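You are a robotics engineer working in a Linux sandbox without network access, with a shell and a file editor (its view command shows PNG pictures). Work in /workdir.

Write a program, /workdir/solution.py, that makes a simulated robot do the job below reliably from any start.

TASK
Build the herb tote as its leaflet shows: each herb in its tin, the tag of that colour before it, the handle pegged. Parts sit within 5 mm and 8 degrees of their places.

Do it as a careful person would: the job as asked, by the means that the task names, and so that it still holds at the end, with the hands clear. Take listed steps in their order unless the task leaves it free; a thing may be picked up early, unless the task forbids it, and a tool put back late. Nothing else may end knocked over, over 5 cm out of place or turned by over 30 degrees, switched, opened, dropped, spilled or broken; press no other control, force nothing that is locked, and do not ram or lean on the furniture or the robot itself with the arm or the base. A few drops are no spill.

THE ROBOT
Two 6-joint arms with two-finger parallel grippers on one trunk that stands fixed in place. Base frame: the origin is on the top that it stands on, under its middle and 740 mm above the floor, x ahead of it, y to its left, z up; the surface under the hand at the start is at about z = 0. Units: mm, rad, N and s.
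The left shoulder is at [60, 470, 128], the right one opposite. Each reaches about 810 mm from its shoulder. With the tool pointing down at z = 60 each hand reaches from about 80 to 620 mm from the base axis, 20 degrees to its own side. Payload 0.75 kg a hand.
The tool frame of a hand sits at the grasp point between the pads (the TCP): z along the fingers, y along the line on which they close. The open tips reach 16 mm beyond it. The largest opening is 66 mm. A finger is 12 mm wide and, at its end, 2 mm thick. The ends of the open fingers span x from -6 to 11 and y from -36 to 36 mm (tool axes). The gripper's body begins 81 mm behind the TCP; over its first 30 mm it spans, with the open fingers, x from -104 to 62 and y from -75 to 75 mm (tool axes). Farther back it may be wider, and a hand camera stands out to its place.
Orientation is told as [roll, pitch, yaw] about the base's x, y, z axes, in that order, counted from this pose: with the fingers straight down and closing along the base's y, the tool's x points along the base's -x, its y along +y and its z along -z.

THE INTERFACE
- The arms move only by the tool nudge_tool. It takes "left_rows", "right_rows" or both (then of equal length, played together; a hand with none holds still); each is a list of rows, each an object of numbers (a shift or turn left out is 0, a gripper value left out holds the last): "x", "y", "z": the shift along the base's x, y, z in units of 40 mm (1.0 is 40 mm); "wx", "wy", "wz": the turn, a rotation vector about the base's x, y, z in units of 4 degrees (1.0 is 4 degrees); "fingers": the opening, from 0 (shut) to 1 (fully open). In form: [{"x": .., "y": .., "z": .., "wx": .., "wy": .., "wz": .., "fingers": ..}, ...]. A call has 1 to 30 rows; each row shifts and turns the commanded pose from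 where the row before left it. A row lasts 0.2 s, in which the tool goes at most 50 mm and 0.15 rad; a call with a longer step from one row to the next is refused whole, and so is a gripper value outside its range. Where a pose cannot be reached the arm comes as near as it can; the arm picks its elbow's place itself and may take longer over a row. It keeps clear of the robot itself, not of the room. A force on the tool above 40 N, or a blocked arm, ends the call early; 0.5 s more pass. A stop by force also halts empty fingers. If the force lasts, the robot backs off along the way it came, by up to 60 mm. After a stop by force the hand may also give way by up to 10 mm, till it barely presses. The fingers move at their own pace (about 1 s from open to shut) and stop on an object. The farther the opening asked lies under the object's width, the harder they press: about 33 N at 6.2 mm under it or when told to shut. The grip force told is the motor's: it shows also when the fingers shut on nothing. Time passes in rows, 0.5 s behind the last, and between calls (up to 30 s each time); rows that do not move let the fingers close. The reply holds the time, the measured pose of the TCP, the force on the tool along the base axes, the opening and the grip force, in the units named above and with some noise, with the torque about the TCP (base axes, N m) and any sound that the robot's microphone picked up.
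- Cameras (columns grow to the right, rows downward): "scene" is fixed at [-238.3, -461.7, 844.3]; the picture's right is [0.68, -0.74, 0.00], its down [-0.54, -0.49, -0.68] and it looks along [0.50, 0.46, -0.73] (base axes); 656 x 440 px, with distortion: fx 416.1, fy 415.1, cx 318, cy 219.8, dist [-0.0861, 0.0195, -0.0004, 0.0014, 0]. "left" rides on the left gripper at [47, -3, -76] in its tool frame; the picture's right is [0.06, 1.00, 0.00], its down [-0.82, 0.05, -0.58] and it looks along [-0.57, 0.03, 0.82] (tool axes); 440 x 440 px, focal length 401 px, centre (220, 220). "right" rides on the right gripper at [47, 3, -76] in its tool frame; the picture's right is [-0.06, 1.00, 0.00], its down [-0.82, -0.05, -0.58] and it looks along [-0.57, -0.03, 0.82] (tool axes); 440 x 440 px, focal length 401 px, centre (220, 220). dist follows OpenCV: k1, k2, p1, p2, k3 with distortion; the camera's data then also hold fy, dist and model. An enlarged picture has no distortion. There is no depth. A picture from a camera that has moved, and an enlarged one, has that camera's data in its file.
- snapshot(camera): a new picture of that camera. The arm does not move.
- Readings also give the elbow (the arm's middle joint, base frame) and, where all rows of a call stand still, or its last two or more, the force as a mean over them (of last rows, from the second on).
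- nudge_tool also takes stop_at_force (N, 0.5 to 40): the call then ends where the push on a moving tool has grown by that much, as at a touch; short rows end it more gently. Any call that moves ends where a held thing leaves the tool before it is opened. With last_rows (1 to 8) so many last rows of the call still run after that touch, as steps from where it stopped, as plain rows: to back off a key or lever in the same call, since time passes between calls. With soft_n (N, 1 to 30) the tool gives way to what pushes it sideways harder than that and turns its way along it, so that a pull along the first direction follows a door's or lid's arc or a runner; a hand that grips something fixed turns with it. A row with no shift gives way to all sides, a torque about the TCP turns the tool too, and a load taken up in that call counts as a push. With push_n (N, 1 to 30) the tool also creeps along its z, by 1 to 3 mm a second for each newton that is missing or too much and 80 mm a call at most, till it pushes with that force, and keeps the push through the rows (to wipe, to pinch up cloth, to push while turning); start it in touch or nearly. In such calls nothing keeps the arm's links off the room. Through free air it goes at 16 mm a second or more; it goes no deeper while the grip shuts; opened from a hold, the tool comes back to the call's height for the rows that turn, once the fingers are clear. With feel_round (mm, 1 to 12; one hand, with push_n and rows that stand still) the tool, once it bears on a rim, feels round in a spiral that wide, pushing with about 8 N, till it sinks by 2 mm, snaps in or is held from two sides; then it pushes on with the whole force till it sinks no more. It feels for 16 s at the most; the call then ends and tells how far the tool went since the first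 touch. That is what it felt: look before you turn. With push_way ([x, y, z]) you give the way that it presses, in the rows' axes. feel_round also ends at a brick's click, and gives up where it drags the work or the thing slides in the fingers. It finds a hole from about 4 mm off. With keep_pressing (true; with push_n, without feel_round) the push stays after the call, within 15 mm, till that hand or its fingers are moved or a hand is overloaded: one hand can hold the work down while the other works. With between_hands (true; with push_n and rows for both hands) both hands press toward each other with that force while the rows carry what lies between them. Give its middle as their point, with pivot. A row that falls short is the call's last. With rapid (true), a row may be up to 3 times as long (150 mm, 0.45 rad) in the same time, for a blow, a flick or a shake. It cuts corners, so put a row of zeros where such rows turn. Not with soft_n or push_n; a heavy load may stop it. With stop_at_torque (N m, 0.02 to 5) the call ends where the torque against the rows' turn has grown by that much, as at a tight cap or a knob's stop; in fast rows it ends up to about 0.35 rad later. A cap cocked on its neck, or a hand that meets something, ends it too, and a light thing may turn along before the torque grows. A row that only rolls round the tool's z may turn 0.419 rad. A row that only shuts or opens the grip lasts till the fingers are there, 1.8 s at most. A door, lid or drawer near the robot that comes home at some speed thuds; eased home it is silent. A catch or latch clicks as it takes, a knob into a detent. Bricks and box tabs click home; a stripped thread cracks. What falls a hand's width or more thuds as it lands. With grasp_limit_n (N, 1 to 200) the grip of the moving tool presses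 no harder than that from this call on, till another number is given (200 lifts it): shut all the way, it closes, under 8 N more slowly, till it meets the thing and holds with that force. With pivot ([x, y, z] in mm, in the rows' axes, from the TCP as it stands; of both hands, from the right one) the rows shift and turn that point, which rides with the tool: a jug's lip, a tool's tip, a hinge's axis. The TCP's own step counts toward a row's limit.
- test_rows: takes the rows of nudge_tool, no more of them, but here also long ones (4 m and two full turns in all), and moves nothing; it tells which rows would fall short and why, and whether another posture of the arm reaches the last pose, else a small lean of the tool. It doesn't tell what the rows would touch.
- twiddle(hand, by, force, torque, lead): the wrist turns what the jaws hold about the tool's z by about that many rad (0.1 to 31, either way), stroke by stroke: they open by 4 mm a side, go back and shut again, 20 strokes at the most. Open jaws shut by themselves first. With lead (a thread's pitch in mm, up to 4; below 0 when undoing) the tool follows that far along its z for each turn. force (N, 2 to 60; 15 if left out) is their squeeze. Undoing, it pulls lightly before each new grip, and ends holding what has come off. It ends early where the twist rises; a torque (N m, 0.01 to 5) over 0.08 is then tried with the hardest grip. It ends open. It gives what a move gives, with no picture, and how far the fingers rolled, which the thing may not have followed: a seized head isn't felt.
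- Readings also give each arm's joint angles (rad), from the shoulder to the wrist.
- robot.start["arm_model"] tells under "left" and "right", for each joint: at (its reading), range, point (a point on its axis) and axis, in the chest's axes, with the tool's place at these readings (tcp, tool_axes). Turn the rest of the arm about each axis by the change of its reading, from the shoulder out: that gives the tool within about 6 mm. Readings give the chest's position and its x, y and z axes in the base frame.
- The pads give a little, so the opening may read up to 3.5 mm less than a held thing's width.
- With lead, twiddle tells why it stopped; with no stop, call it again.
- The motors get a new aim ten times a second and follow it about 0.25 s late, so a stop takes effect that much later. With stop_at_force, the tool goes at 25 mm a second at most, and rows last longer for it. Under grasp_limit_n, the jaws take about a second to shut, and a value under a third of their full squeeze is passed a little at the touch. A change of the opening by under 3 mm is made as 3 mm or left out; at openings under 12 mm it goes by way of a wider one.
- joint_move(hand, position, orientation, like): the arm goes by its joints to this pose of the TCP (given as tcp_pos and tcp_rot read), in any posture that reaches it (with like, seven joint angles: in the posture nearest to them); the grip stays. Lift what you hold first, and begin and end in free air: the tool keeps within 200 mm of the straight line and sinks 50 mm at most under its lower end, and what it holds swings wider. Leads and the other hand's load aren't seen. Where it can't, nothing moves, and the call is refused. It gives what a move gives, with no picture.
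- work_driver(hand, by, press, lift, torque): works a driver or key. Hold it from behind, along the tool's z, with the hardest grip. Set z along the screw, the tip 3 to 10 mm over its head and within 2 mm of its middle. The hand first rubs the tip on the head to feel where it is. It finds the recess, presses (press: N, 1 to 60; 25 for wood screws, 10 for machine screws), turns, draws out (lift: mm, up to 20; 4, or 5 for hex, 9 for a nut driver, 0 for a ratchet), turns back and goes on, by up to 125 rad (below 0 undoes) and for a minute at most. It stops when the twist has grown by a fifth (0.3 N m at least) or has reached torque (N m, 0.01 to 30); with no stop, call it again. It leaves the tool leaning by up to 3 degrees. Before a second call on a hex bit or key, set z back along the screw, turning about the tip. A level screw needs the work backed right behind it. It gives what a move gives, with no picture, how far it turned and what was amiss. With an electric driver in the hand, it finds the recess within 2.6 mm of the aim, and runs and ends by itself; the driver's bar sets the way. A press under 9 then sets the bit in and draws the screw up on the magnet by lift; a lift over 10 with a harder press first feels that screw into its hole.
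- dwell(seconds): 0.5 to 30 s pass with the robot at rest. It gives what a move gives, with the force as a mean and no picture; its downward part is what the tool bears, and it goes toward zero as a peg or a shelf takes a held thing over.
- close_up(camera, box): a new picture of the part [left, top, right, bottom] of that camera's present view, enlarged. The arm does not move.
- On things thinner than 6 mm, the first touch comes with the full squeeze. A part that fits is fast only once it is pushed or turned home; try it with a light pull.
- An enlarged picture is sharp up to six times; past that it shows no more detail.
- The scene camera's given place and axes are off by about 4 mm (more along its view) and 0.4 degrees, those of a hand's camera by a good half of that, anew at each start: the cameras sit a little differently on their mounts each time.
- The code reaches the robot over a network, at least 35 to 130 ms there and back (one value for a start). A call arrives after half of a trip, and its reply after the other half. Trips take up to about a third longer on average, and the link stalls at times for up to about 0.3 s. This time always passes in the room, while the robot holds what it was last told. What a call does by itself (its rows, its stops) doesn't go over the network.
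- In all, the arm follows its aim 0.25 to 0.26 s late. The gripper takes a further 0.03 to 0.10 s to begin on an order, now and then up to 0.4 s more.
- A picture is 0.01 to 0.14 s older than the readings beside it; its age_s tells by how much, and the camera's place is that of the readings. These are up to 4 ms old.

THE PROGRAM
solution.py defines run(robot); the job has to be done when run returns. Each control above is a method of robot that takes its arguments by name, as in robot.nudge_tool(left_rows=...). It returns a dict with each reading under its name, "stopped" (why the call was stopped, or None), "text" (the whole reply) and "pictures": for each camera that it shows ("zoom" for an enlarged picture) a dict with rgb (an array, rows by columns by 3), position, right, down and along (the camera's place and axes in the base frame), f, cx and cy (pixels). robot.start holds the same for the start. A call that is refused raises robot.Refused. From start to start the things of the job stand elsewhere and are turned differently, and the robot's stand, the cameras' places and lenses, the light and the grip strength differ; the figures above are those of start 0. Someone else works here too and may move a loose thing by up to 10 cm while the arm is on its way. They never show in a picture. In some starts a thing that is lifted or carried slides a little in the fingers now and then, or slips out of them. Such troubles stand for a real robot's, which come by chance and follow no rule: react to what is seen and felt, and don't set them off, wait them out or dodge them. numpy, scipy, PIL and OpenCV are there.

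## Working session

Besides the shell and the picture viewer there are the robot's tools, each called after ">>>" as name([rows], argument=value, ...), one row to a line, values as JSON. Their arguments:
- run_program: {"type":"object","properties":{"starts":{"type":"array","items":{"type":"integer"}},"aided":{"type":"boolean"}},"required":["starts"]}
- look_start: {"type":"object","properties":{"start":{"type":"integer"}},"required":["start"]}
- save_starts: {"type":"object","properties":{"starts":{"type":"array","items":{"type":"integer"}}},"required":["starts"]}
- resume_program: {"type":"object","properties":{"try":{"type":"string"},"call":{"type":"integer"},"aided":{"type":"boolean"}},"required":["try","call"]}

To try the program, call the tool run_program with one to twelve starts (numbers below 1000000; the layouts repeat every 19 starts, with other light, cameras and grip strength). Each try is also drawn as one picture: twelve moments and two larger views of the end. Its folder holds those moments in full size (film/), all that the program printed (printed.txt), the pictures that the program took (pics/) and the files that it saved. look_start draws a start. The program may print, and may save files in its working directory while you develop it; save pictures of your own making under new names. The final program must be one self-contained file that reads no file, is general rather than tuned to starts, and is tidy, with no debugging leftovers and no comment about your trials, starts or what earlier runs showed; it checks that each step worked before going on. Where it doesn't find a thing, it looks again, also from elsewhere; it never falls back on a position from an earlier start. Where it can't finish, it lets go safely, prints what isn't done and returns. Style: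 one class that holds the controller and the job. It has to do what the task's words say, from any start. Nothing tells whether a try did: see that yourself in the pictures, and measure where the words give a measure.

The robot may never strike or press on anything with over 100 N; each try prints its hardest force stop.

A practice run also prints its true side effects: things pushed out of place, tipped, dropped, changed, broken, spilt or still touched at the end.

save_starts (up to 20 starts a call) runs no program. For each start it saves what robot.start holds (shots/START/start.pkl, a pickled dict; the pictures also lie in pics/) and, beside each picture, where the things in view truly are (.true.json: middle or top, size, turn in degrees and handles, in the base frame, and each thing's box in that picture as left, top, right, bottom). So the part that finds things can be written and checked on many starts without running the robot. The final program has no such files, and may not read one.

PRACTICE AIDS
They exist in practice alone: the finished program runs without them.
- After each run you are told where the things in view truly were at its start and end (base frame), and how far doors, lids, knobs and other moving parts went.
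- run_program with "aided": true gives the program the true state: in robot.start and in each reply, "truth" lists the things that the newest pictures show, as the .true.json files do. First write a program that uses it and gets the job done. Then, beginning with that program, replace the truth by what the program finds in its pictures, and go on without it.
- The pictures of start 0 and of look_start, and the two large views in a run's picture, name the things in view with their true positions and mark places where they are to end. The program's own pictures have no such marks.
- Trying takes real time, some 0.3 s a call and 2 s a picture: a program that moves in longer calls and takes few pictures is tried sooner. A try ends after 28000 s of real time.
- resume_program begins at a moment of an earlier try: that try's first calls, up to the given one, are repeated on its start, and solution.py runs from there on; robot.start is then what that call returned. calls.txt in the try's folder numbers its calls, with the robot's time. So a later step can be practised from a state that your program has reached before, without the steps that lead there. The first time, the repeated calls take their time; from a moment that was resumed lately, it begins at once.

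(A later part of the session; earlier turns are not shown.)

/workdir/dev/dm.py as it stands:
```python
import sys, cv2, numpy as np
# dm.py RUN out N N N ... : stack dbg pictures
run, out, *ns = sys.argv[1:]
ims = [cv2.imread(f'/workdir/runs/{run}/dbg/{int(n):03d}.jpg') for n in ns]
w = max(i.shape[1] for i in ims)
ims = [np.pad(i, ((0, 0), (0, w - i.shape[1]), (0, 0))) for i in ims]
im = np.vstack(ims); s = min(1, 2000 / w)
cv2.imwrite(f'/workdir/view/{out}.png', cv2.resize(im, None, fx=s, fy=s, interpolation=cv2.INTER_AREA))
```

>>> run_program(starts=[19,20,22,25,26,28,30,32,34,35,37,23])

```text
start 19: the program ran to its end; ended at 4520 s after 2216 calls; force stops 0; side effects: none; picture: runs/025_start19/film.png
truly, at the start (base frame, mm): pine tote floor middle [254.0, 60.0, 18.0], turned -92.0 degrees; four-hole tin holder middle [219.0, 385.0, 8.0], turned -90.0 degrees; green end board middle [443.0, 459.0, 115.0], turned -83.0 degrees; pine slat middle [372.0, 6.0, 22.0], turned -92.0 degrees; pink herb tag middle [344.0, 569.0, 9.0], turned 72.0 degrees; green end board middle [451.0, 395.0, 115.0], turned -83.0 degrees; pine slat middle [412.0, 5.0, 22.0], turned -92.0 degrees; chive plug middle [402.0, -223.0, 74.0], turned -104.0 degrees; basil plug middle [281.0, -380.0, 63.0], turned 11.0 degrees; blue herb tin middle [370.0, -388.0, 40.0], turned -127.0 degrees; tote handle middle [452.0, 3.0, 26.0], turned -92.0 degrees; blue herb tag middle [273.0, 345.0, 15.0], turned 94.0 degrees; red wooden peg middle [554.0, 412.0, 20.0], turned 171.0 degrees; purple sage plug middle [321.0, -272.0, 66.0], turned -7.0 degrees; red wooden peg middle [55.0, 311.0, 20.0], turned -72.0 degrees; yellow herb tin middle [601.0, -251.0, 40.0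], turned -100.0 degrees
truly, at the end (base frame, mm): pine tote floor middle [255.0, 60.0, 18.0], turned -92.0 degrees; four-hole tin holder middle [255.0, 60.0, 22.0], turned -92.0 degrees; green end board middle [249.0, -90.0, 124.0], turned -92.0 degrees; pine slat middle [298.0, 59.0, 73.0], turned -92.0 degrees; pink herb tag middle [213.0, 96.0, 89.0], turned -92.0 degrees; green end board middle [261.0, 211.0, 124.0], turned -92.0 degrees; pine slat middle [213.0, 62.0, 73.0], turned 88.0 degrees; chive plug middle [253.0, 30.0, 92.0], turned -160.0 degrees; basil plug middle [260.0, 156.0, 81.0], turned -80.0 degrees; blue herb tin middle [259.0, 157.0, 54.0], turned 124.0 degrees; tote handle middle [256.0, 62.0, 207.0], turned -92.0 degrees; blue herb tag middle [217.0, 159.0, 89.0], turned -92.0 degrees; red wooden peg middle [263.0, 229.0, 212.0], turned 166.0 degrees; purple sage plug middle [253.0, 93.0, 84.0], turned -80.0 degrees; red wooden peg middle [250.0, -105.0, 212.0], turned 94.0 degrees; yellow herb tin middle [254.0, 29.0, 54.0], turned -131.0 degrees
149 holder it slipped out of the fingers
555 pink tin it slipped out of the fingers
left: [] 2216

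start 20: the program ran to its end; ended at 3094 s after 1562 calls; force stops 0; side effects: none; picture: runs/025_start20/film.png
truly, at the start (base frame, mm): pine tote floor middle [242.0, 52.0, 18.0], turned -86.0 degrees; four-hole tin holder middle [212.0, 418.0, 8.0], turned -92.0 degrees; green end board middle [426.0, 447.0, 115.0], turned -90.0 degrees; pine slat middle [367.0, 50.0, 22.0], turned -95.0 degrees; pink herb tag middle [398.0, 566.0, 9.0], turned -36.0 degrees; green end board middle [426.0, 382.0, 115.0], turned -90.0 degrees; pine slat middle [407.0, 46.0, 22.0], turned -95.0 degrees; chive plug middle [206.0, -302.0, 74.0], turned -89.0 degrees; basil plug middle [462.0, -206.0, 63.0], turned -97.0 degrees; blue herb tin middle [131.0, -106.0, 40.0], turned -167.0 degrees; tote handle middle [447.0, 42.0, 26.0], turned -95.0 degrees; blue herb tag middle [325.0, 536.0, 8.0], turned 172.0 degrees; purple sage plug middle [415.0, -302.0, 66.0], turned -106.0 degrees; red wooden peg middle [518.0, 323.0, 20.0], turned -107.0 degrees; yellow herb tin middle [206.0, -416.0, 40.0], turned 29.0 degrees; pink herb tin middle [346.0, -194.0, 40.0], turned 84.0 degrees
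truly, at the end (base frame, mm): pine tote floor middle [243.0, 53.0, 18.0], turned -87.0 degrees; four-hole tin holder middle [243.0, 52.0, 22.0], turned -87.0 degrees; green end board middle [252.0, -99.0, 124.0], turned -87.0 degrees; pine slat middle [286.0, 56.0, 73.0], turned 93.0 degrees; pink herb tag middle [199.0, 80.0, 89.0], turned -87.0 degrees; green end board middle [234.0, 204.0, 124.0], turned -87.0 degrees; pine slat middle [201.0, 50.0, 73.0], turned 93.0 degrees; chive plug middle [245.0, 18.0, 92.0], turned 137.0 degrees; basil plug middle [235.0, 146.0, 81.0], turned 2.0 degrees; blue herb tin middle [236.0, 147.0, 54.0], turned -149.0 degrees; tote handle middle [446.0, 43.0, 26.0], turned -95.0 degrees; blue herb tag middle [194.0, 145.0, 89.0], turned -87.0 degrees; red wooden peg middle [515.0, 363.0, 20.0], turned -132.0 degrees; purple sage plug middle [241.0, 82.0, 84.0], turned -165.0 degrees; red wooden peg middle [518.0, 323.0, 20.0], turned -107.0 degrees; yellow herb tin middle [246.0, 20.0, 54.0], turned -103.0 degrees
1362 yellow tag the fingers met something
1484 yellow tag the fingers met something
1511 yellow tag the fingers met something
1537 yellow tag the fingers met something
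1561 yellow tag the fingers met something
left: ['yellow tag', 'handle', 'peg 1'] 1562

start 22: the program ran to its end; ended at 3685 s after 1907 calls; force stops 0; side effects: none; picture: runs/025_start22/film.png
truly, at the start (base frame, mm): pine tote floor middle [233.0, 4.0, 18.0], turned 65.0 degrees; four-hole tin holder middle [248.0, 367.0, 8.0], turned 89.0 degrees; green end board middle [468.0, 402.0, 115.0], turned -92.0 degrees; pine slat middle [404.0, 3.0, 22.0], turned -92.0 degrees; pink herb tag middle [300.0, 200.0, 8.0], turned -175.0 degrees; green end board middle [466.0, 337.0, 115.0], turned -92.0 degrees; pine slat middle [444.0, 2.0, 22.0], turned -92.0 degrees; chive plug middle [538.0, -368.0, 74.0], turned 31.0 degrees; basil plug middle [192.0, -357.0, 63.0], turned 90.0 degrees; blue herb tin middle [385.0, -231.0, 40.0], turned 151.0 degrees; tote handle middle [484.0, 1.0, 26.0], turned -92.0 degrees; blue herb tag middle [165.0, 291.0, 9.0], turned -10.0 degrees; red wooden peg middle [679.0, 323.0, 20.0], turned -57.0 degrees; purple sage plug middle [520.0, -273.0, 66.0], turned -87.0 degrees; red wooden peg middle [668.0, 260.0, 20.0], turned 108.0 degrees; yellow herb tin middle [315.0, -497.0, 40.0], turned -106.0 degrees
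truly, at the end (base frame, mm): pine tote floor middle [233.0, 5.0, 18.0], turned 65.0 degrees; four-hole tin holder middle [232.0, 4.0, 22.0], turned 65.0 degrees; green end board middle [169.0, -133.0, 124.0], turned -115.0 degrees; pine slat middle [271.0, -13.0, 73.0], turned -115.0 degrees; pink herb tag middle [208.0, 55.0, 89.0], turned -115.0 degrees; green end board middle [296.0, 142.0, 124.0], turned -115.0 degrees; pine slat middle [194.0, 22.0, 73.0], turned -115.0 degrees; chive plug middle [219.0, -26.0, 92.0], turned -147.0 degrees; basil plug middle [272.0, 89.0, 81.0], turned 176.0 degrees; blue herb tin middle [272.0, 90.0, 54.0], turned -129.0 degrees; tote handle middle [234.0, 6.0, 207.0], turned -115.0 degrees; blue herb tag middle [233.0, 109.0, 89.0], turned -115.0 degrees; red wooden peg middle [305.0, 157.0, 212.0], turned -126.0 degrees; purple sage plug middle [247.0, 31.0, 84.0], turned 37.0 degrees; red wooden peg middle [164.0, -146.0, 212.0], turned 63.0 degrees; yellow herb tin middle [219.0, -26.0, 54.0], turned 50.0 degrees
left: [] 1907

start 25: the program ran to its end; ended at 3812 s after 1984 calls; force stops 0; side effects: none; picture: runs/025_start25/film.png
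truly, at the start (base frame, mm): pine tote floor middle [292.0, 5.0, 18.0], turned -90.0 degrees; four-hole tin holder middle [269.0, 335.0, 8.0], turned -90.0 degrees; green end board middle [513.0, 409.0, 115.0], turned -94.0 degrees; pine slat middle [390.0, 2.0, 22.0], turned -89.0 degrees; pink herb tag middle [208.0, 331.0, 10.0], turned -37.0 degrees; green end board middle [508.0, 345.0, 115.0], turned -94.0 degrees; pine slat middle [430.0, 2.0, 22.0], turned -89.0 degrees; chive plug middle [404.0, -223.0, 74.0], turned 82.0 degrees; basil plug middle [328.0, -375.0, 63.0], turned -102.0 degrees; blue herb tin middle [475.0, -307.0, 40.0], turned 153.0 degrees; tote handle middle [470.0, 3.0, 26.0], turned -89.0 degrees; blue herb tag middle [203.0, 408.0, 9.0], turned -8.0 degrees; purple sage plug middle [151.0, -73.0, 66.0], turned 89.0 degrees; red wooden peg middle [199.0, 17.0, 20.0], turned 70.0 degrees; yellow herb tin middle [211.0, -281.0, 40.0], turned -63.0 degrees; pink herb tin middle [307.0, -239.0, 40.0], turned 105.0 degrees
truly, at the end (base frame, mm): pine tote floor middle [292.0, 6.0, 18.0], turned -90.0 degrees; four-hole tin holder middle [291.0, 6.0, 22.0], turned -90.0 degrees; green end board middle [292.0, -146.0, 124.0], turned -90.0 degrees; pine slat middle [334.0, 6.0, 73.0], turned -90.0 degrees; pink herb tag middle [248.0, 35.0, 89.0], turned -90.0 degrees; green end board middle [292.0, 157.0, 124.0], turned -90.0 degrees; pine slat middle [249.0, 6.0, 73.0], turned -90.0 degrees; chive plug middle [289.0, -27.0, 92.0], turned 3.0 degrees; basil plug middle [293.0, 100.0, 81.0], turned -17.0 degrees; blue herb tin middle [292.0, 101.0, 54.0], turned 152.0 degrees; tote handle middle [293.0, 5.0, 207.0], turned -90.0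 degrees; blue herb tag middle [248.0, 103.0, 89.0], turned -90.0 degrees; purple sage plug middle [292.0, 36.0, 84.0], turned 119.0 degrees; red wooden peg middle [293.0, -162.0, 212.0], turned 169.0 degrees; yellow herb tin middle [290.0, -26.0, 54.0], turned 71.0 degrees; pink herb tin middle [291.0, 37.0, 54.0], turned 135.0 degrees
938 slat 1 it slipped out of the fingers
left: [] 1984

start 26: the program ran to its end; ended at 4383 s after 2273 calls; force stops 0; side effects: none; picture: runs/025_start26/film.png
truly, at the start (base frame, mm): pine tote floor middle [308.0, 4.0, 18.0], turned -87.0 degrees; four-hole tin holder middle [275.0, 326.0, 8.0], turned -87.0 degrees; green end board middle [458.0, 402.0, 115.0], turned -84.0 degrees; pine slat middle [404.0, -6.0, 22.0], turned -90.0 degrees; green end board middle [465.0, 337.0, 115.0], turned -84.0 degrees; pine slat middle [444.0, -6.0, 22.0], turned -90.0 degrees; chive plug middle [468.0, -242.0, 74.0], turned -148.0 degrees; basil plug middle [167.0, -333.0, 63.0], turned -25.0 degrees; blue herb tin middle [288.0, -459.0, 40.0], turned 127.0 degrees; tote handle middle [484.0, -6.0, 26.0], turned -90.0 degrees; blue herb tag middle [140.0, 234.0, 9.0], turned 133.0 degrees; red wooden peg middle [480.0, 483.0, 20.0], turned -84.0 degrees; purple sage plug middle [262.0, -269.0, 66.0], turned 161.0 degrees; red wooden peg middle [123.0, 54.0, 20.0], turned 41.0 degrees; yellow herb tin middle [342.0, -219.0, 40.0], turned 98.0 degrees; pink herb tin middle [440.0, -336.0, 40.0], turned -117.0 degrees
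truly, at the end (base frame, mm): pine tote floor middle [311.0, 20.0, 18.0], turned -87.0 degrees; four-hole tin holder middle [311.0, 19.0, 22.0], turned 93.0 degrees; green end board middle [304.0, 172.0, 124.0], turned -87.0 degrees; pine slat middle [354.0, 23.0, 73.0], turned -87.0 degrees; pink herb tag middle [268.0, 51.0, 89.0], turned -87.0 degrees; green end board middle [320.0, -131.0, 124.0], turned -87.0 degrees; pine slat middle [270.0, 19.0, 73.0], turned -87.0 degrees; chive plug middle [314.0, -12.0, 92.0], turned 151.0 degrees; basil plug middle [305.0, 113.0, 81.0], turned 70.0 degrees; tote handle middle [312.0, 19.0, 207.0], turned -87.0 degrees; blue herb tag middle [265.0, 113.0, 89.0], turned -87.0 degrees; red wooden peg middle [304.0, 185.0, 212.0], turned -65.0 degrees; purple sage plug middle [308.0, 50.0, 84.0], turned 43.0 degrees; yellow herb tin middle [314.0, -12.0, 54.0], turned 179.0 degrees; pink herb tin middle [309.0, 50.0, 54.0], turned 49.0 degrees; yellow herb tag middle [271.0, -10.0, 89.0], turned -87.0 degrees
1975 yellow tag no way to hold it was found
2136 yellow tag it was not found
2232 yellow tag it was not found
2248 yellow tag the fingers met something
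2271 yellow tag the fingers met something
left: ['yellow tag'] 2273

start 28: the program ran to its end; ended at 2030 s after 1009 calls; force stops 0; side effects: none; picture: runs/025_start28/film.png
truly, at the start (base frame, mm): pine tote floor middle [263.0, 178.0, 18.0], turned -90.0 degrees; four-hole tin holder middle [269.0, 535.0, 8.0], turned -90.0 degrees; green end board middle [472.0, 637.0, 115.0], turned -93.0 degrees; pine slat middle [404.0, 195.0, 22.0], turned -87.0 degrees; pink herb tag middle [168.0, 563.0, 9.0], turned 71.0 degrees; green end board middle [468.0, 572.0, 115.0], turned -93.0 degrees; pine slat middle [444.0, 197.0, 22.0], turned -87.0 degrees; chive plug middle [583.0, -67.0, 74.0], turned -82.0 degrees; basil plug middle [115.0, -277.0, 63.0], turned 38.0 degrees; blue herb tin middle [287.0, -132.0, 40.0], turned -115.0 degrees; tote handle middle [520.0, 154.0, 9.0], turned -89.0 degrees; blue herb tag middle [596.0, 630.0, 9.0], turned -63.0 degrees; red wooden peg middle [110.0, 350.0, 20.0], turned 19.0 degrees; purple sage plug middle [522.0, -181.0, 66.0], turned -31.0 degrees; red wooden peg middle [334.0, 693.0, 20.0], turned -176.0 degrees; yellow herb tin middle [408.0, -215.0, 40.0], turned -43.0 degrees
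truly, at the end (base frame, mm): pine tote floor middle [262.0, 180.0, 18.0], turned -90.0 degrees; four-hole tin holder middle [261.0, 181.0, 22.0], turned -90.0 degrees; green end board middle [261.0, 28.0, 124.0], turned -90.0 degrees; pine slat middle [448.0, 144.0, 36.0], turned -86.0 degrees; pink herb tag middle [168.0, 563.0, 9.0], turned 71.0 degrees; green end board middle [263.0, 332.0, 124.0], turned -90.0 degrees; pine slat middle [436.0, 199.0, 22.0], turned -86.0 degrees; chive plug middle [263.0, 147.0, 92.0], turned -131.0 degrees; basil plug middle [261.0, 277.0, 81.0], turned 109.0 degrees; blue herb tin middle [262.0, 276.0, 54.0], turned -11.0 degrees; tote handle middle [520.0, 154.0, 9.0], turned -89.0 degrees; blue herb tag middle [596.0, 630.0, 9.0], turned -63.0 degrees; red wooden peg middle [110.0, 350.0, 20.0], turned 19.0 degrees; purple sage plug middle [261.0, 212.0, 84.0], turned 30.0 degrees; red wooden peg middle [334.0, 693.0, 20.0], turned -176.0 degrees; yellow herb tin middle [262.0, 148.0, 54.0], turned 19.0 degrees
585 basil it sat badly in the fingers
908 slat 1 it slipped out of the fingers
933 slat 2 the fingers missed it
942 slat 1 no way to hold it was found
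971 slat 2 the fingers missed it
981 slat 1 no way to hold it was found
gave up 1009

start 30: the program ran to its end; ended at 1707 s after 844 calls; force stops 0; side effects: none; picture: runs/025_start30/film.png
truly, at the start (base frame, mm): pine tote floor middle [293.0, 48.0, 18.0], turned -91.0 degrees; four-hole tin holder middle [281.0, 404.0, 8.0], turned -92.0 degrees; green end board middle [496.0, 448.0, 115.0], turned -90.0 degrees; pine slat middle [397.0, 73.0, 22.0], turned -90.0 degrees; pink herb tag middle [201.0, 259.0, 9.0], turned -171.0 degrees; green end board middle [497.0, 383.0, 115.0], turned -90.0 degrees; pine slat middle [437.0, 73.0, 22.0], turned -90.0 degrees; chive plug middle [233.0, -334.0, 74.0], turned -95.0 degrees; basil plug middle [366.0, -401.0, 63.0], turned 71.0 degrees; blue herb tin middle [461.0, -263.0, 40.0], turned 177.0 degrees; tote handle middle [477.0, 72.0, 26.0], turned -90.0 degrees; blue herb tag middle [348.0, 556.0, 9.0], turned 72.0 degrees; red wooden peg middle [429.0, 519.0, 20.0], turned 131.0 degrees; purple sage plug middle [337.0, -269.0, 66.0], turned -135.0 degrees; red wooden peg middle [479.0, 532.0, 20.0], turned -178.0 degrees; yellow herb tin middle [192.0, -51.0, 40.0], turned 75.0 degrees
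truly, at the end (base frame, mm): pine tote floor middle [293.0, 48.0, 18.0], turned -91.0 degrees; four-hole tin holder middle [293.0, 49.0, 22.0], turned -91.0 degrees; green end board middle [291.0, -103.0, 124.0], turned -91.0 degrees; pine slat middle [397.0, 73.0, 22.0], turned -90.0 degrees; pink herb tag middle [201.0, 259.0, 9.0], turned -171.0 degrees; green end board middle [294.0, 200.0, 124.0], turned -91.0 degrees; pine slat middle [437.0, 73.0, 22.0], turned -90.0 degrees; chive plug middle [291.0, 19.0, 92.0], turned 131.0 degrees; basil plug middle [296.0, 144.0, 81.0], turned -1.0 degrees; blue herb tin middle [295.0, 144.0, 54.0], turned 149.0 degrees; tote handle middle [477.0, 72.0, 26.0], turned -90.0 degrees; blue herb tag middle [348.0, 556.0, 9.0], turned 72.0 degrees; red wooden peg middle [429.0, 519.0, 20.0], turned 131.0 degrees; purple sage plug middle [292.0, 79.0, 84.0], turned 149.0 degrees; red wooden peg middle [479.0, 532.0, 20.0], turned -178.0 degrees; yellow herb tin middle [292.0, 18.0, 54.0], turned 75.0 degrees
149 holder it slipped out of the fingers
797 parsley it has moved
811 parsley it has moved
826 parsley it has moved
834 parsley it has moved
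843 parsley it has moved
left: ['parsley', 'slat 1', 'slat 2'] 844

start 32: the program ran to its end; ended at 2043 s after 999 calls; force stops 0; side effects: none; picture: runs/025_start32/film.png
truly, at the start (base frame, mm): pine tote floor middle [190.0, -6.0, 18.0], turned 89.0 degrees; four-hole tin holder middle [268.0, 328.0, 8.0], turned -89.0 degrees; green end board middle [494.0, 433.0, 115.0], turned -86.0 degrees; pine slat middle [402.0, 21.0, 22.0], turned -90.0 degrees; pink herb tag middle [166.0, 359.0, 9.0], turned 86.0 degrees; green end board middle [498.0, 368.0, 115.0], turned -86.0 degrees; pine slat middle [442.0, 21.0, 22.0], turned -90.0 degrees; chive plug middle [474.0, -441.0, 74.0], turned -74.0 degrees; basil plug middle [324.0, -489.0, 63.0], turned 52.0 degrees; blue herb tin middle [444.0, -256.0, 40.0], turned 89.0 degrees; tote handle middle [482.0, 21.0, 26.0], turned -90.0 degrees; blue herb tag middle [343.0, 518.0, 9.0], turned -51.0 degrees; red wooden peg middle [341.0, 94.0, 20.0], turned 7.0 degrees; purple sage plug middle [321.0, 14.0, 66.0], turned -127.0 degrees; red wooden peg middle [412.0, 496.0, 20.0], turned -163.0 degrees; yellow herb tin middle [522.0, -345.0, 40.0], turned 178.0 degrees
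truly, at the end (base frame, mm): pine tote floor middle [190.0, -6.0, 18.0], turned 89.0 degrees; four-hole tin holder middle [189.0, -7.0, 22.0], turned 89.0 degrees; green end board middle [188.0, -158.0, 124.0], turned -91.0 degrees; pine slat middle [233.0, -8.0, 73.0], turned -91.0 degrees; pink herb tag middle [166.0, 359.0, 9.0], turned 86.0 degrees; green end board middle [193.0, 145.0, 124.0], turned -91.0 degrees; pine slat middle [93.0, 177.0, 4.0], turned 100.0 degrees; chive plug middle [187.0, -40.0, 92.0], turned -106.0 degrees; basil plug middle [191.0, 87.0, 81.0], turned -53.0 degrees; blue herb tin middle [192.0, 88.0, 54.0], turned -18.0 degrees; tote handle middle [482.0, 21.0, 26.0], turned -90.0 degrees; blue herb tag middle [343.0, 518.0, 9.0], turned -51.0 degrees; red wooden peg middle [341.0, 94.0, 20.0], turned 7.0 degrees; purple sage plug middle [188.0, 24.0, 84.0], turned -96.0 degrees; red wooden peg middle [412.0, 496.0, 20.0], turned -163.0 degrees; yellow herb tin middle [188.0, -39.0, 54.0], turned -168.0 degrees
955 slat 2 it slipped out of the fingers
965 slat 2 no way to hold it was found
974 slat 2 no way to hold it was found
984 slat 2 no way to hold it was found
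994 slat 2 no way to hold it was found
left: ['slat 2', 'blue tag', 'pink tag'] 999

start 34: the program ran to its end; ended at 4606 s after 2297 calls; force stops 0; side effects: none; picture: runs/025_start34/film.png
truly, at the start (base frame, mm): pine tote floor middle [234.0, 50.0, 18.0], turned -90.0 degrees; four-hole tin holder middle [71.0, 223.0, 8.0], turned -118.0 degrees; green end board middle [407.0, 433.0, 115.0], turned -87.0 degrees; pine slat middle [373.0, 37.0, 22.0], turned -92.0 degrees; pink herb tag middle [333.0, 524.0, 9.0], turned -120.0 degrees; green end board middle [410.0, 368.0, 115.0], turned -87.0 degrees; pine slat middle [412.0, 36.0, 22.0], turned -92.0 degrees; chive plug middle [387.0, -213.0, 74.0], turned -148.0 degrees; basil plug middle [395.0, -335.0, 63.0], turned -109.0 degrees; blue herb tin middle [295.0, -439.0, 40.0], turned 11.0 degrees; tote handle middle [455.0, -36.0, 26.0], turned -88.0 degrees; blue herb tag middle [275.0, 382.0, 21.0], turned -132.0 degrees; red wooden peg middle [536.0, 350.0, 20.0], turned -18.0 degrees; purple sage plug middle [143.0, -115.0, 66.0], turned 83.0 degrees; red wooden peg middle [201.0, 287.0, 20.0], turned -143.0 degrees; yellow herb tin middle [32.0, -149.0, 40.0], turned 92.0 degrees
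truly, at the end (base frame, mm): pine tote floor middle [234.0, 50.0, 18.0], turned -90.0 degrees; four-hole tin holder middle [234.0, 50.0, 22.0], turned -90.0 degrees; green end board middle [234.0, 202.0, 124.0], turned -90.0 degrees; pine slat middle [277.0, 51.0, 73.0], turned -90.0 degrees; pink herb tag middle [191.0, 86.0, 89.0], turned -90.0 degrees; green end board middle [235.0, -100.0, 124.0], turned -90.0 degrees; pine slat middle [192.0, 51.0, 73.0], turned -90.0 degrees; chive plug middle [233.0, 16.0, 92.0], turned -133.0 degrees; basil plug middle [233.0, 145.0, 81.0], turned -59.0 degrees; blue herb tin middle [234.0, 145.0, 54.0], turned 160.0 degrees; tote handle middle [235.0, 53.0, 207.0], turned -90.0 degrees; blue herb tag middle [192.0, 147.0, 89.0], turned -90.0 degrees; red wooden peg middle [545.0, 260.0, 7.0], turned 5.0 degrees; purple sage plug middle [235.0, 80.0, 84.0], turned -155.0 degrees; red wooden peg middle [235.0, 220.0, 212.0], turned -70.0 degrees; yellow herb tin middle [234.0, 17.0, 54.0], turned -163.0 degrees
1888 peg 2 it was not found
1988 peg 2 it was not found
2081 peg 2 it was not found
2184 peg 2 it was not found
2291 peg 2 it was not found
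left: ['peg 2'] 2297

start 35: the program ran to its end; ended at 4181 s after 2139 calls; force stops 0; side effects: none; picture: runs/025_start35/film.png
truly, at the start (base frame, mm): pine tote floor middle [284.0, 200.0, 18.0], turned -90.0 degrees; four-hole tin holder middle [206.0, 558.0, 8.0], turned 102.0 degrees; green end board middle [469.0, 610.0, 115.0], turned -90.0 degrees; pine slat middle [399.0, 200.0, 22.0], turned -90.0 degrees; pink herb tag middle [285.0, 421.0, 9.0], turned 23.0 degrees; green end board middle [469.0, 545.0, 115.0], turned -90.0 degrees; pine slat middle [439.0, 200.0, 22.0], turned -90.0 degrees; chive plug middle [435.0, -237.0, 74.0], turned -166.0 degrees; basil plug middle [542.0, -270.0, 63.0], turned 135.0 degrees; blue herb tin middle [262.0, -38.0, 40.0], turned -149.0 degrees; tote handle middle [479.0, 200.0, 26.0], turned -90.0 degrees; blue herb tag middle [199.0, 231.0, 9.0], turned -128.0 degrees; red wooden peg middle [571.0, 420.0, 20.0], turned 121.0 degrees; purple sage plug middle [150.0, 180.0, 66.0], turned 173.0 degrees; red wooden peg middle [623.0, 401.0, 20.0], turned -74.0 degrees; yellow herb tin middle [511.0, -162.0, 40.0], turned 98.0 degrees
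truly, at the end (base frame, mm): pine tote floor middle [283.0, 201.0, 18.0], turned -90.0 degrees; four-hole tin holder middle [282.0, 202.0, 22.0], turned 90.0 degrees; green end board middle [283.0, 353.0, 124.0], turned -90.0 degrees; pine slat middle [242.0, 201.0, 73.0], turned 90.0 degrees; pink herb tag middle [241.0, 232.0, 89.0], turned -90.0 degrees; green end board middle [285.0, 50.0, 124.0], turned -90.0 degrees; pine slat middle [326.0, 202.0, 73.0], turned -90.0 degrees; chive plug middle [282.0, 171.0, 92.0], turned -97.0 degrees; basil plug middle [284.0, 297.0, 81.0], turned 75.0 degrees; blue herb tin middle [283.0, 298.0, 54.0], turned -45.0 degrees; tote handle middle [285.0, 201.0, 207.0], turned -90.0 degrees; blue herb tag middle [240.0, 295.0, 89.0], turned -90.0 degrees; red wooden peg middle [283.0, 368.0, 212.0], turned 122.0 degrees; purple sage plug middle [282.0, 235.0, 84.0], turned -162.0 degrees; red wooden peg middle [286.0, 34.0, 212.0], turned -87.0 degrees; yellow herb tin middle [282.0, 170.0, 54.0], turned 174.0 degrees
left: [] 2139

start 37: the program ran to its end; ended at 4262 s after 2250 calls; force stops 0; side effects: none; picture: runs/025_start37/film.png
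truly, at the start (base frame, mm): pine tote floor middle [197.0, 10.0, 18.0], turned -82.0 degrees; four-hole tin holder middle [243.0, 370.0, 8.0], turned -80.0 degrees; green end board middle [469.0, 410.0, 115.0], turned -90.0 degrees; pine slat middle [395.0, -17.0, 22.0], turned -88.0 degrees; pink herb tag middle [315.0, 435.0, 8.0], turned -57.0 degrees; green end board middle [469.0, 345.0, 115.0], turned -90.0 degrees; pine slat middle [435.0, -16.0, 22.0], turned -88.0 degrees; chive plug middle [503.0, -317.0, 74.0], turned 81.0 degrees; basil plug middle [405.0, -505.0, 63.0], turned -133.0 degrees; blue herb tin middle [323.0, -361.0, 40.0], turned 127.0 degrees; tote handle middle [475.0, -15.0, 26.0], turned -88.0 degrees; blue herb tag middle [439.0, 508.0, 9.0], turned -8.0 degrees; red wooden peg middle [344.0, 101.0, 20.0], turned 31.0 degrees; purple sage plug middle [407.0, -291.0, 66.0], turned 77.0 degrees; red wooden peg middle [561.0, 258.0, 20.0], turned 87.0 degrees; yellow herb tin middle [251.0, -233.0, 40.0], turned -10.0 degrees
truly, at the end (base frame, mm): pine tote floor middle [196.0, 10.0, 18.0], turned -82.0 degrees; four-hole tin holder middle [196.0, 10.0, 22.0], turned -82.0 degrees; green end board middle [218.0, -140.0, 124.0], turned -82.0 degrees; pine slat middle [238.0, 16.0, 73.0], turned 98.0 degrees; pink herb tag middle [151.0, 32.0, 89.0], turned -82.0 degrees; green end board middle [175.0, 160.0, 124.0], turned -82.0 degrees; pine slat middle [155.0, 4.0, 73.0], turned -82.0 degrees; chive plug middle [200.0, -23.0, 92.0], turned 43.0 degrees; basil plug middle [184.0, 104.0, 81.0], turned 29.0 degrees; blue herb tin middle [183.0, 105.0, 54.0], turned -119.0 degrees; tote handle middle [197.0, 10.0, 207.0],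 turned -82.0 degrees; blue herb tag middle [140.0, 96.0, 89.0], turned -82.0 degrees; red wooden peg middle [221.0, -155.0, 212.0], turned 26.0 degrees; purple sage plug middle [192.0, 41.0, 84.0], turned 128.0 degrees; red wooden peg middle [173.0, 176.0, 212.0], turned 92.0 degrees; yellow herb tin middle [200.0, -22.0, 54.0], turned 148.0 degrees
986 slat 1 it did not come to rest in its place
1194 slat 1 it did not come to rest in its place
1640 yellow tag it did not come to rest in its place
left: [] 2250

start 23: the program ran to its end; ended at 2597 s after 1382 calls; force stops 0; side effects: none; picture: runs/025_start23/film.png
truly, at the start (base frame, mm): pine tote floor middle [275.0, 57.0, 18.0], turned -84.0 degrees; four-hole tin holder middle [276.0, 425.0, 8.0], turned -90.0 degrees; green end board middle [458.0, 488.0, 115.0], turned -92.0 degrees; pine slat middle [395.0, 87.0, 22.0], turned -98.0 degrees; pink herb tag middle [288.0, 381.0, 15.0], turned -136.0 degrees; green end board middle [457.0, 423.0, 115.0], turned -92.0 degrees; pine slat middle [435.0, 81.0, 22.0], turned -98.0 degrees; chive plug middle [452.0, -319.0, 74.0], turned -93.0 degrees; basil plug middle [379.0, -396.0, 63.0], turned 125.0 degrees; blue herb tin middle [121.0, 27.0, 40.0], turned -95.0 degrees; tote handle middle [471.0, 21.0, 26.0], turned 87.0 degrees; blue herb tag middle [605.0, 435.0, 9.0], turned -121.0 degrees; red wooden peg middle [545.0, 536.0, 20.0], turned -160.0 degrees; purple sage plug middle [335.0, -161.0, 66.0], turned -176.0 degrees; yellow herb tin middle [86.0, -152.0, 40.0], turned -25.0 degrees; pink herb tin middle [282.0, -425.0, 40.0], turned -86.0 degrees
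truly, at the end (base frame, mm): pine tote floor middle [274.0, 57.0, 18.0], turned -84.0 degrees; four-hole tin holder middle [273.0, 56.0, 22.0], turned -84.0 degrees; green end board middle [258.0, 208.0, 124.0], turned -84.0 degrees; pine slat middle [316.0, 61.0, 73.0], turned -84.0 degrees; green end board middle [290.0, -94.0, 124.0], turned -84.0 degrees; pine slat middle [231.0, 50.0, 85.0], turned -84.0 degrees; chive plug middle [279.0, 23.0, 92.0], turned -168.0 degrees; basil plug middle [263.0, 154.0, 81.0], turned -132.0 degrees; blue herb tin middle [263.0, 153.0, 54.0], turned 168.0 degrees; tote handle middle [470.0, 21.0, 26.0], turned 88.0 degrees; blue herb tag middle [605.0, 435.0, 9.0], turned -121.0 degrees; red wooden peg middle [545.0, 536.0, 20.0], turned -160.0 degrees; purple sage plug middle [268.0, 89.0, 84.0], turned 82.0 degrees; red wooden peg middle [193.0, 282.0, 20.0], turned 23.0 degrees; yellow herb tin middle [278.0, 24.0, 54.0], turned -25.0 degrees; pink herb tin middle [270.0, 89.0, 54.0], turned 55.0 degrees
481 yellow tin it has moved
963 slat 2 it slipped out of the fingers
1063 slat 2 it did not come to rest in its place
1175 slat 2 it did not come to rest in its place
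1257 slat 2 it did not come to rest in its place
1378 slat 2 it did not come to rest in its place
left: ['slat 2', 'blue tag', 'pink tag'] 1382
```

```bash
cd /workdir
cat dev/lg.sh; W=230 dev/lg.sh 025_start30 770 812
```

```text
#!/bin/bash
# lg.sh RUN FROM TO : log lines between call numbers, without noise
awk -v a=$2 -v b=$3 '$1>=a && $1<=b' /workdir/runs/$1/log.txt | grep -v -E "${4:-settle|shares}" | sed -E 's/^ *([0-9]+) +[0-9]+ +/\1 /; s/ +/ /g; s/\[ /[/g; s/ \]/]/g; s/-0\. /0 /g; s/\. / /g; s/ \[floor[^]]*\]\]//' | cut -c1-${W:-170}
772 fit#86 slr [chives s0.78 n12 d[0.2 0.2 0 -0.2 0.9 0.]] [yellow tin s0.77 n83 d[-0.3 -0.4 -0.3 -0.1 -0.1 0.]]
772 < insert True
772 > let_go right
774 fingers right 56.0 -> 55.9 0.1
775 > is_home chives
778 fit#87 slr [yellow tin s0.78 n136 d[-0.2 0.7 0.8 0.1 0.7 -0.]]
778 misfit chives = 0.92 0.01
778 < is_home True
778 CHECKPOINT chives 778
778 > locate parsley
789 fit#88 slrrr [parsley s0.84 n167 d[-0.4 -0.7 -0.8 0.1 0.2 -0.]]
789 misfit parsley = 167.36 0.01
789 plan parsley give 4.0 (4.4, ['right w44 k0.0 at[-1 0 66.] z[-0.9 0 -0.5]'])
789 > pick parsley right 
794 fit#89 r [parsley s0.75 n12 d[0.5 0.1 0 0 -0.1 -0.]]
796 fit#90 r [parsley s0.70 n14 d[0.3 0.1 0 0 0 -0.]]
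797 TROUBLE parsley it has moved
797 > locate parsley
807 fit#91 srrrr [parsley s0.81 n161 d[-0.1 0.1 0.1 0.1 -0.1 -0.]]
807 misfit parsley = 167.23 0.01
807 plan parsley give 4.0 (4.4, ['right w44 k0.0 at[-1 0 66.] z[-0.9 0 -0.5]'])
807 > pick parsley right 
810 fit#92 r [parsley s0.71 n12 d[0.5 0 0 0 -0.1 -0.]]
811 TROUBLE parsley it has moved
811 > locate parsley
```

```bash
cd /workdir; W=230 dev/lg.sh 025_start20 1335 1365; W=230 dev/lg.sh 025_start20 1460 1490
```

```text
1340 fit#143 slrlllrrr [pink tag s0.70 n840 d[0.8 -1.4 0.5 -0.3 1 -0.3]] [slat 2 s0.73 n430 d[0.5 0.2 -0.1 -0.2 0.2 -0.1]]
1340 misfit pink tag = 1.82 0.01
1340 < is_home True
1340 CHECKPOINT pink tag 1340
1340 > locate yellow tag
1352 find yellow tag = True
1352 misfit yellow tag = 345.86 2.20
1352 plan yellow tag give 4.0 (10.3, ['left w38 k0.0 at[-13 -2 0.] z[0.5 0.9 0.]', 'right w3 k0 at[17 -2 13.] z[-0.2 0 -1.]'])
1352 > pick yellow tag left 
1353 fingers left 54.0 -> 54.0 0.0
1357 fit#144 l [yellow tag s0.84 n88 d[0.1 -0.4 -0.3 -0.1 0 0.1]]
1359 fit#145 l [yellow tag s0.77 n92 d[-0.1 0.2 -0.1 -0.2 0 -0.1]]
1361 advance short 18.6 err [9.2 -1 16.1 0.2 0.3 0.] F [1.1 -0.4 2.8] w 54.0
1362 TROUBLE yellow tag the fingers met something
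1362 > locate white tag
1471 find yellow tag = True
1471 misfit yellow tag = 345.58 2.21
1471 plan yellow tag give 4.0 (10.0, ['left w38 k0.0 at[-13 -2 0.] z[0.5 0.9 0.]', 'right w3 k0 at[17 -2 13.] z[-0.2 0 -1.]'])
1471 > pick yellow tag left 
1472 fingers left 54.0 -> 54.0 0.0
1476 fit#157 l [yellow tag s0.86 n53 d[0.2 0.2 0.2 0 1.1 -0.1]]
1478 fit#158 l [yellow tag s0.88 n58 d[0 0 0 -0.1 0 0.]]
1481 advance short 5.3 err [3.9 -0.4 3.8 0.1 0.1 -0.2] F [0.8 0 2.4] w 54.0
1483 !! nudge_tool None left hand out of reach, approached as far as the arm can: row 1 (row 1: the arm would meet the robot's body; short by 5.0 mm and 0.035 rad)
1484 TROUBLE yellow tag the fingers met something
1484 > locate yellow tag
```

```bash
cd /workdir; awk '$1>=1352 && $1<=1362' runs/025_start20/log.txt | cut -c1-330; awk '$1>=1471 && $1<=1562' runs/025_start20/log.txt | grep -E "!!|advance|plan" | cut -c1-260; awk '$1>=789 && $1<=843' runs/025_start30/log.txt | grep shares; python3 dev/dm.py 025_start30 a 89 90 92; grep -c '!!' runs/025_*/log.txt
```

```text
1352  132   find yellow tag = True
1352  132  misfit yellow tag = 345.86 2.20
1352  133  plan yellow tag give 4.0 (10.3, ['left w38 k0.0 at[-13.  -2.   0.] z[0.5 0.9 0. ]', 'right w3 k0 at[17. -2. 13.] z[-0.2  0.  -1. ]'])
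1352  133  > pick yellow tag left 
1353  133   fingers left 54.0 -> 54.0 0.0
1356  133   settle left = 0.48
1357  133   fit#144 l [yellow tag s0.84 n88 d[ 0.1 -0.4 -0.3 -0.1  0.   0.1]]
1358  133   settle left = 1.18
1359  133   fit#145 l [yellow tag s0.77 n92 d[-0.1  0.2 -0.1 -0.2 -0.  -0.1]]
1359  133   settle left = 0.38
1361  133   advance short 18.6 err [ 9.2 -1.  16.1  0.2  0.3  0. ] F [ 1.1 -0.4  2.8] w 54.0
1362  133  TROUBLE yellow tag the fingers met something
1362  133  > locate white tag
1471  141  plan yellow tag give 4.0 (10.0, ['left w38 k0.0 at[-13.  -2.   0.] z[0.5 0.9 0. ]', 'right w3 k0 at[17. -2. 13.] z[-0.2  0.  -1. ]'])
1481  141   advance short 5.3 err [ 3.9 -0.4  3.8  0.1  0.1 -0.2] F [0.8 0.  2.4] w 54.0
1483  141    !! nudge_tool None left hand out of reach, approached as far as the arm can: row 1 (row 1: the arm would meet the robot's body; short by 5.0 mm and 0.035 rad)
1498  144  plan yellow tag give 4.0 (10.2, ['left w38 k0.0 at[-13.  -2.   0.] z[0.5 0.9 0. ]', 'right w3 k0 at[18. -2. 13.] z[-0.3  0.  -0.9]'])
1508  144   advance short 6.6 err [ 2.4  0.1  6.3  0.2  0.3 -0.6] F [ 1.6 -1.3  0.5] w 54.0
1510  144    !! nudge_tool None left hand out of reach, approached as far as the arm can: row 1 (row 1: the arm would meet the robot's body; short by 4.0 mm and 0.017 rad)
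1523  146  plan yellow tag give 4.0 (10.2, ['left w38 k0.0 at[-13.  -2.   0.] z[0.5 0.9 0. ]', 'right w3 k0 at[17. -2. 13.] z[-0.2  0.  -1. ]'])
1533  146   advance short 5.2 err [ 2.2 -1.1  4.6  0.2  0.4  0. ] F [ 0.5 -1.2  2.4] w 54.0
1536  146    !! nudge_tool None left hand out of reach, approached as far as the arm can: row 1 (row 1: the arm would meet the robot's body; short by 3.0 mm and 0.0 rad)
1550  148  plan yellow tag give 4.0 (10.0, ['left w38 k0.0 at[-13.  -2.   0.] z[0.5 0.9 0. ]', 'right w3 k0 at[17. -2. 13.] z[-0.2  0.  -1. ]'])
1559  148   advance short 6.6 err [ 2.9 -0.4  5.9 -0.   0.2 -0.1] F [-0.1  0.5  3.3] w 54.0
1560  148    !! nudge_tool None left hand out of reach, approached as far as the arm can: row 1 (row 1: the arm would meet the robot's body; short by 6.0 mm and 0.052 rad)
 794   88   shares parsley 0.45 0.63 0.42
 796   88   shares parsley 0.23 0.53 0.34
 810   89   shares parsley 0.34 0.61 0.38
 825   90   shares parsley 0.39 0.60 0.42
 833   91   shares parsley 0.32 0.57 0.39
 840   92   shares parsley 0.46 0.63 0.43
 842   92   shares parsley 0.31 0.56 0.34
runs/025_start19/log.txt:2
runs/025_start20/log.txt:5
runs/025_start22/log.txt:1
runs/025_start23/log.txt:1
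runs/025_start25/log.txt:2
runs/025_start26/log.txt:0
runs/025_start28/log.txt:1
runs/025_start30/log.txt:1
runs/025_start32/log.txt:1
runs/025_start34/log.txt:0
runs/025_start35/log.txt:0
runs/025_start37/log.txt:0
```

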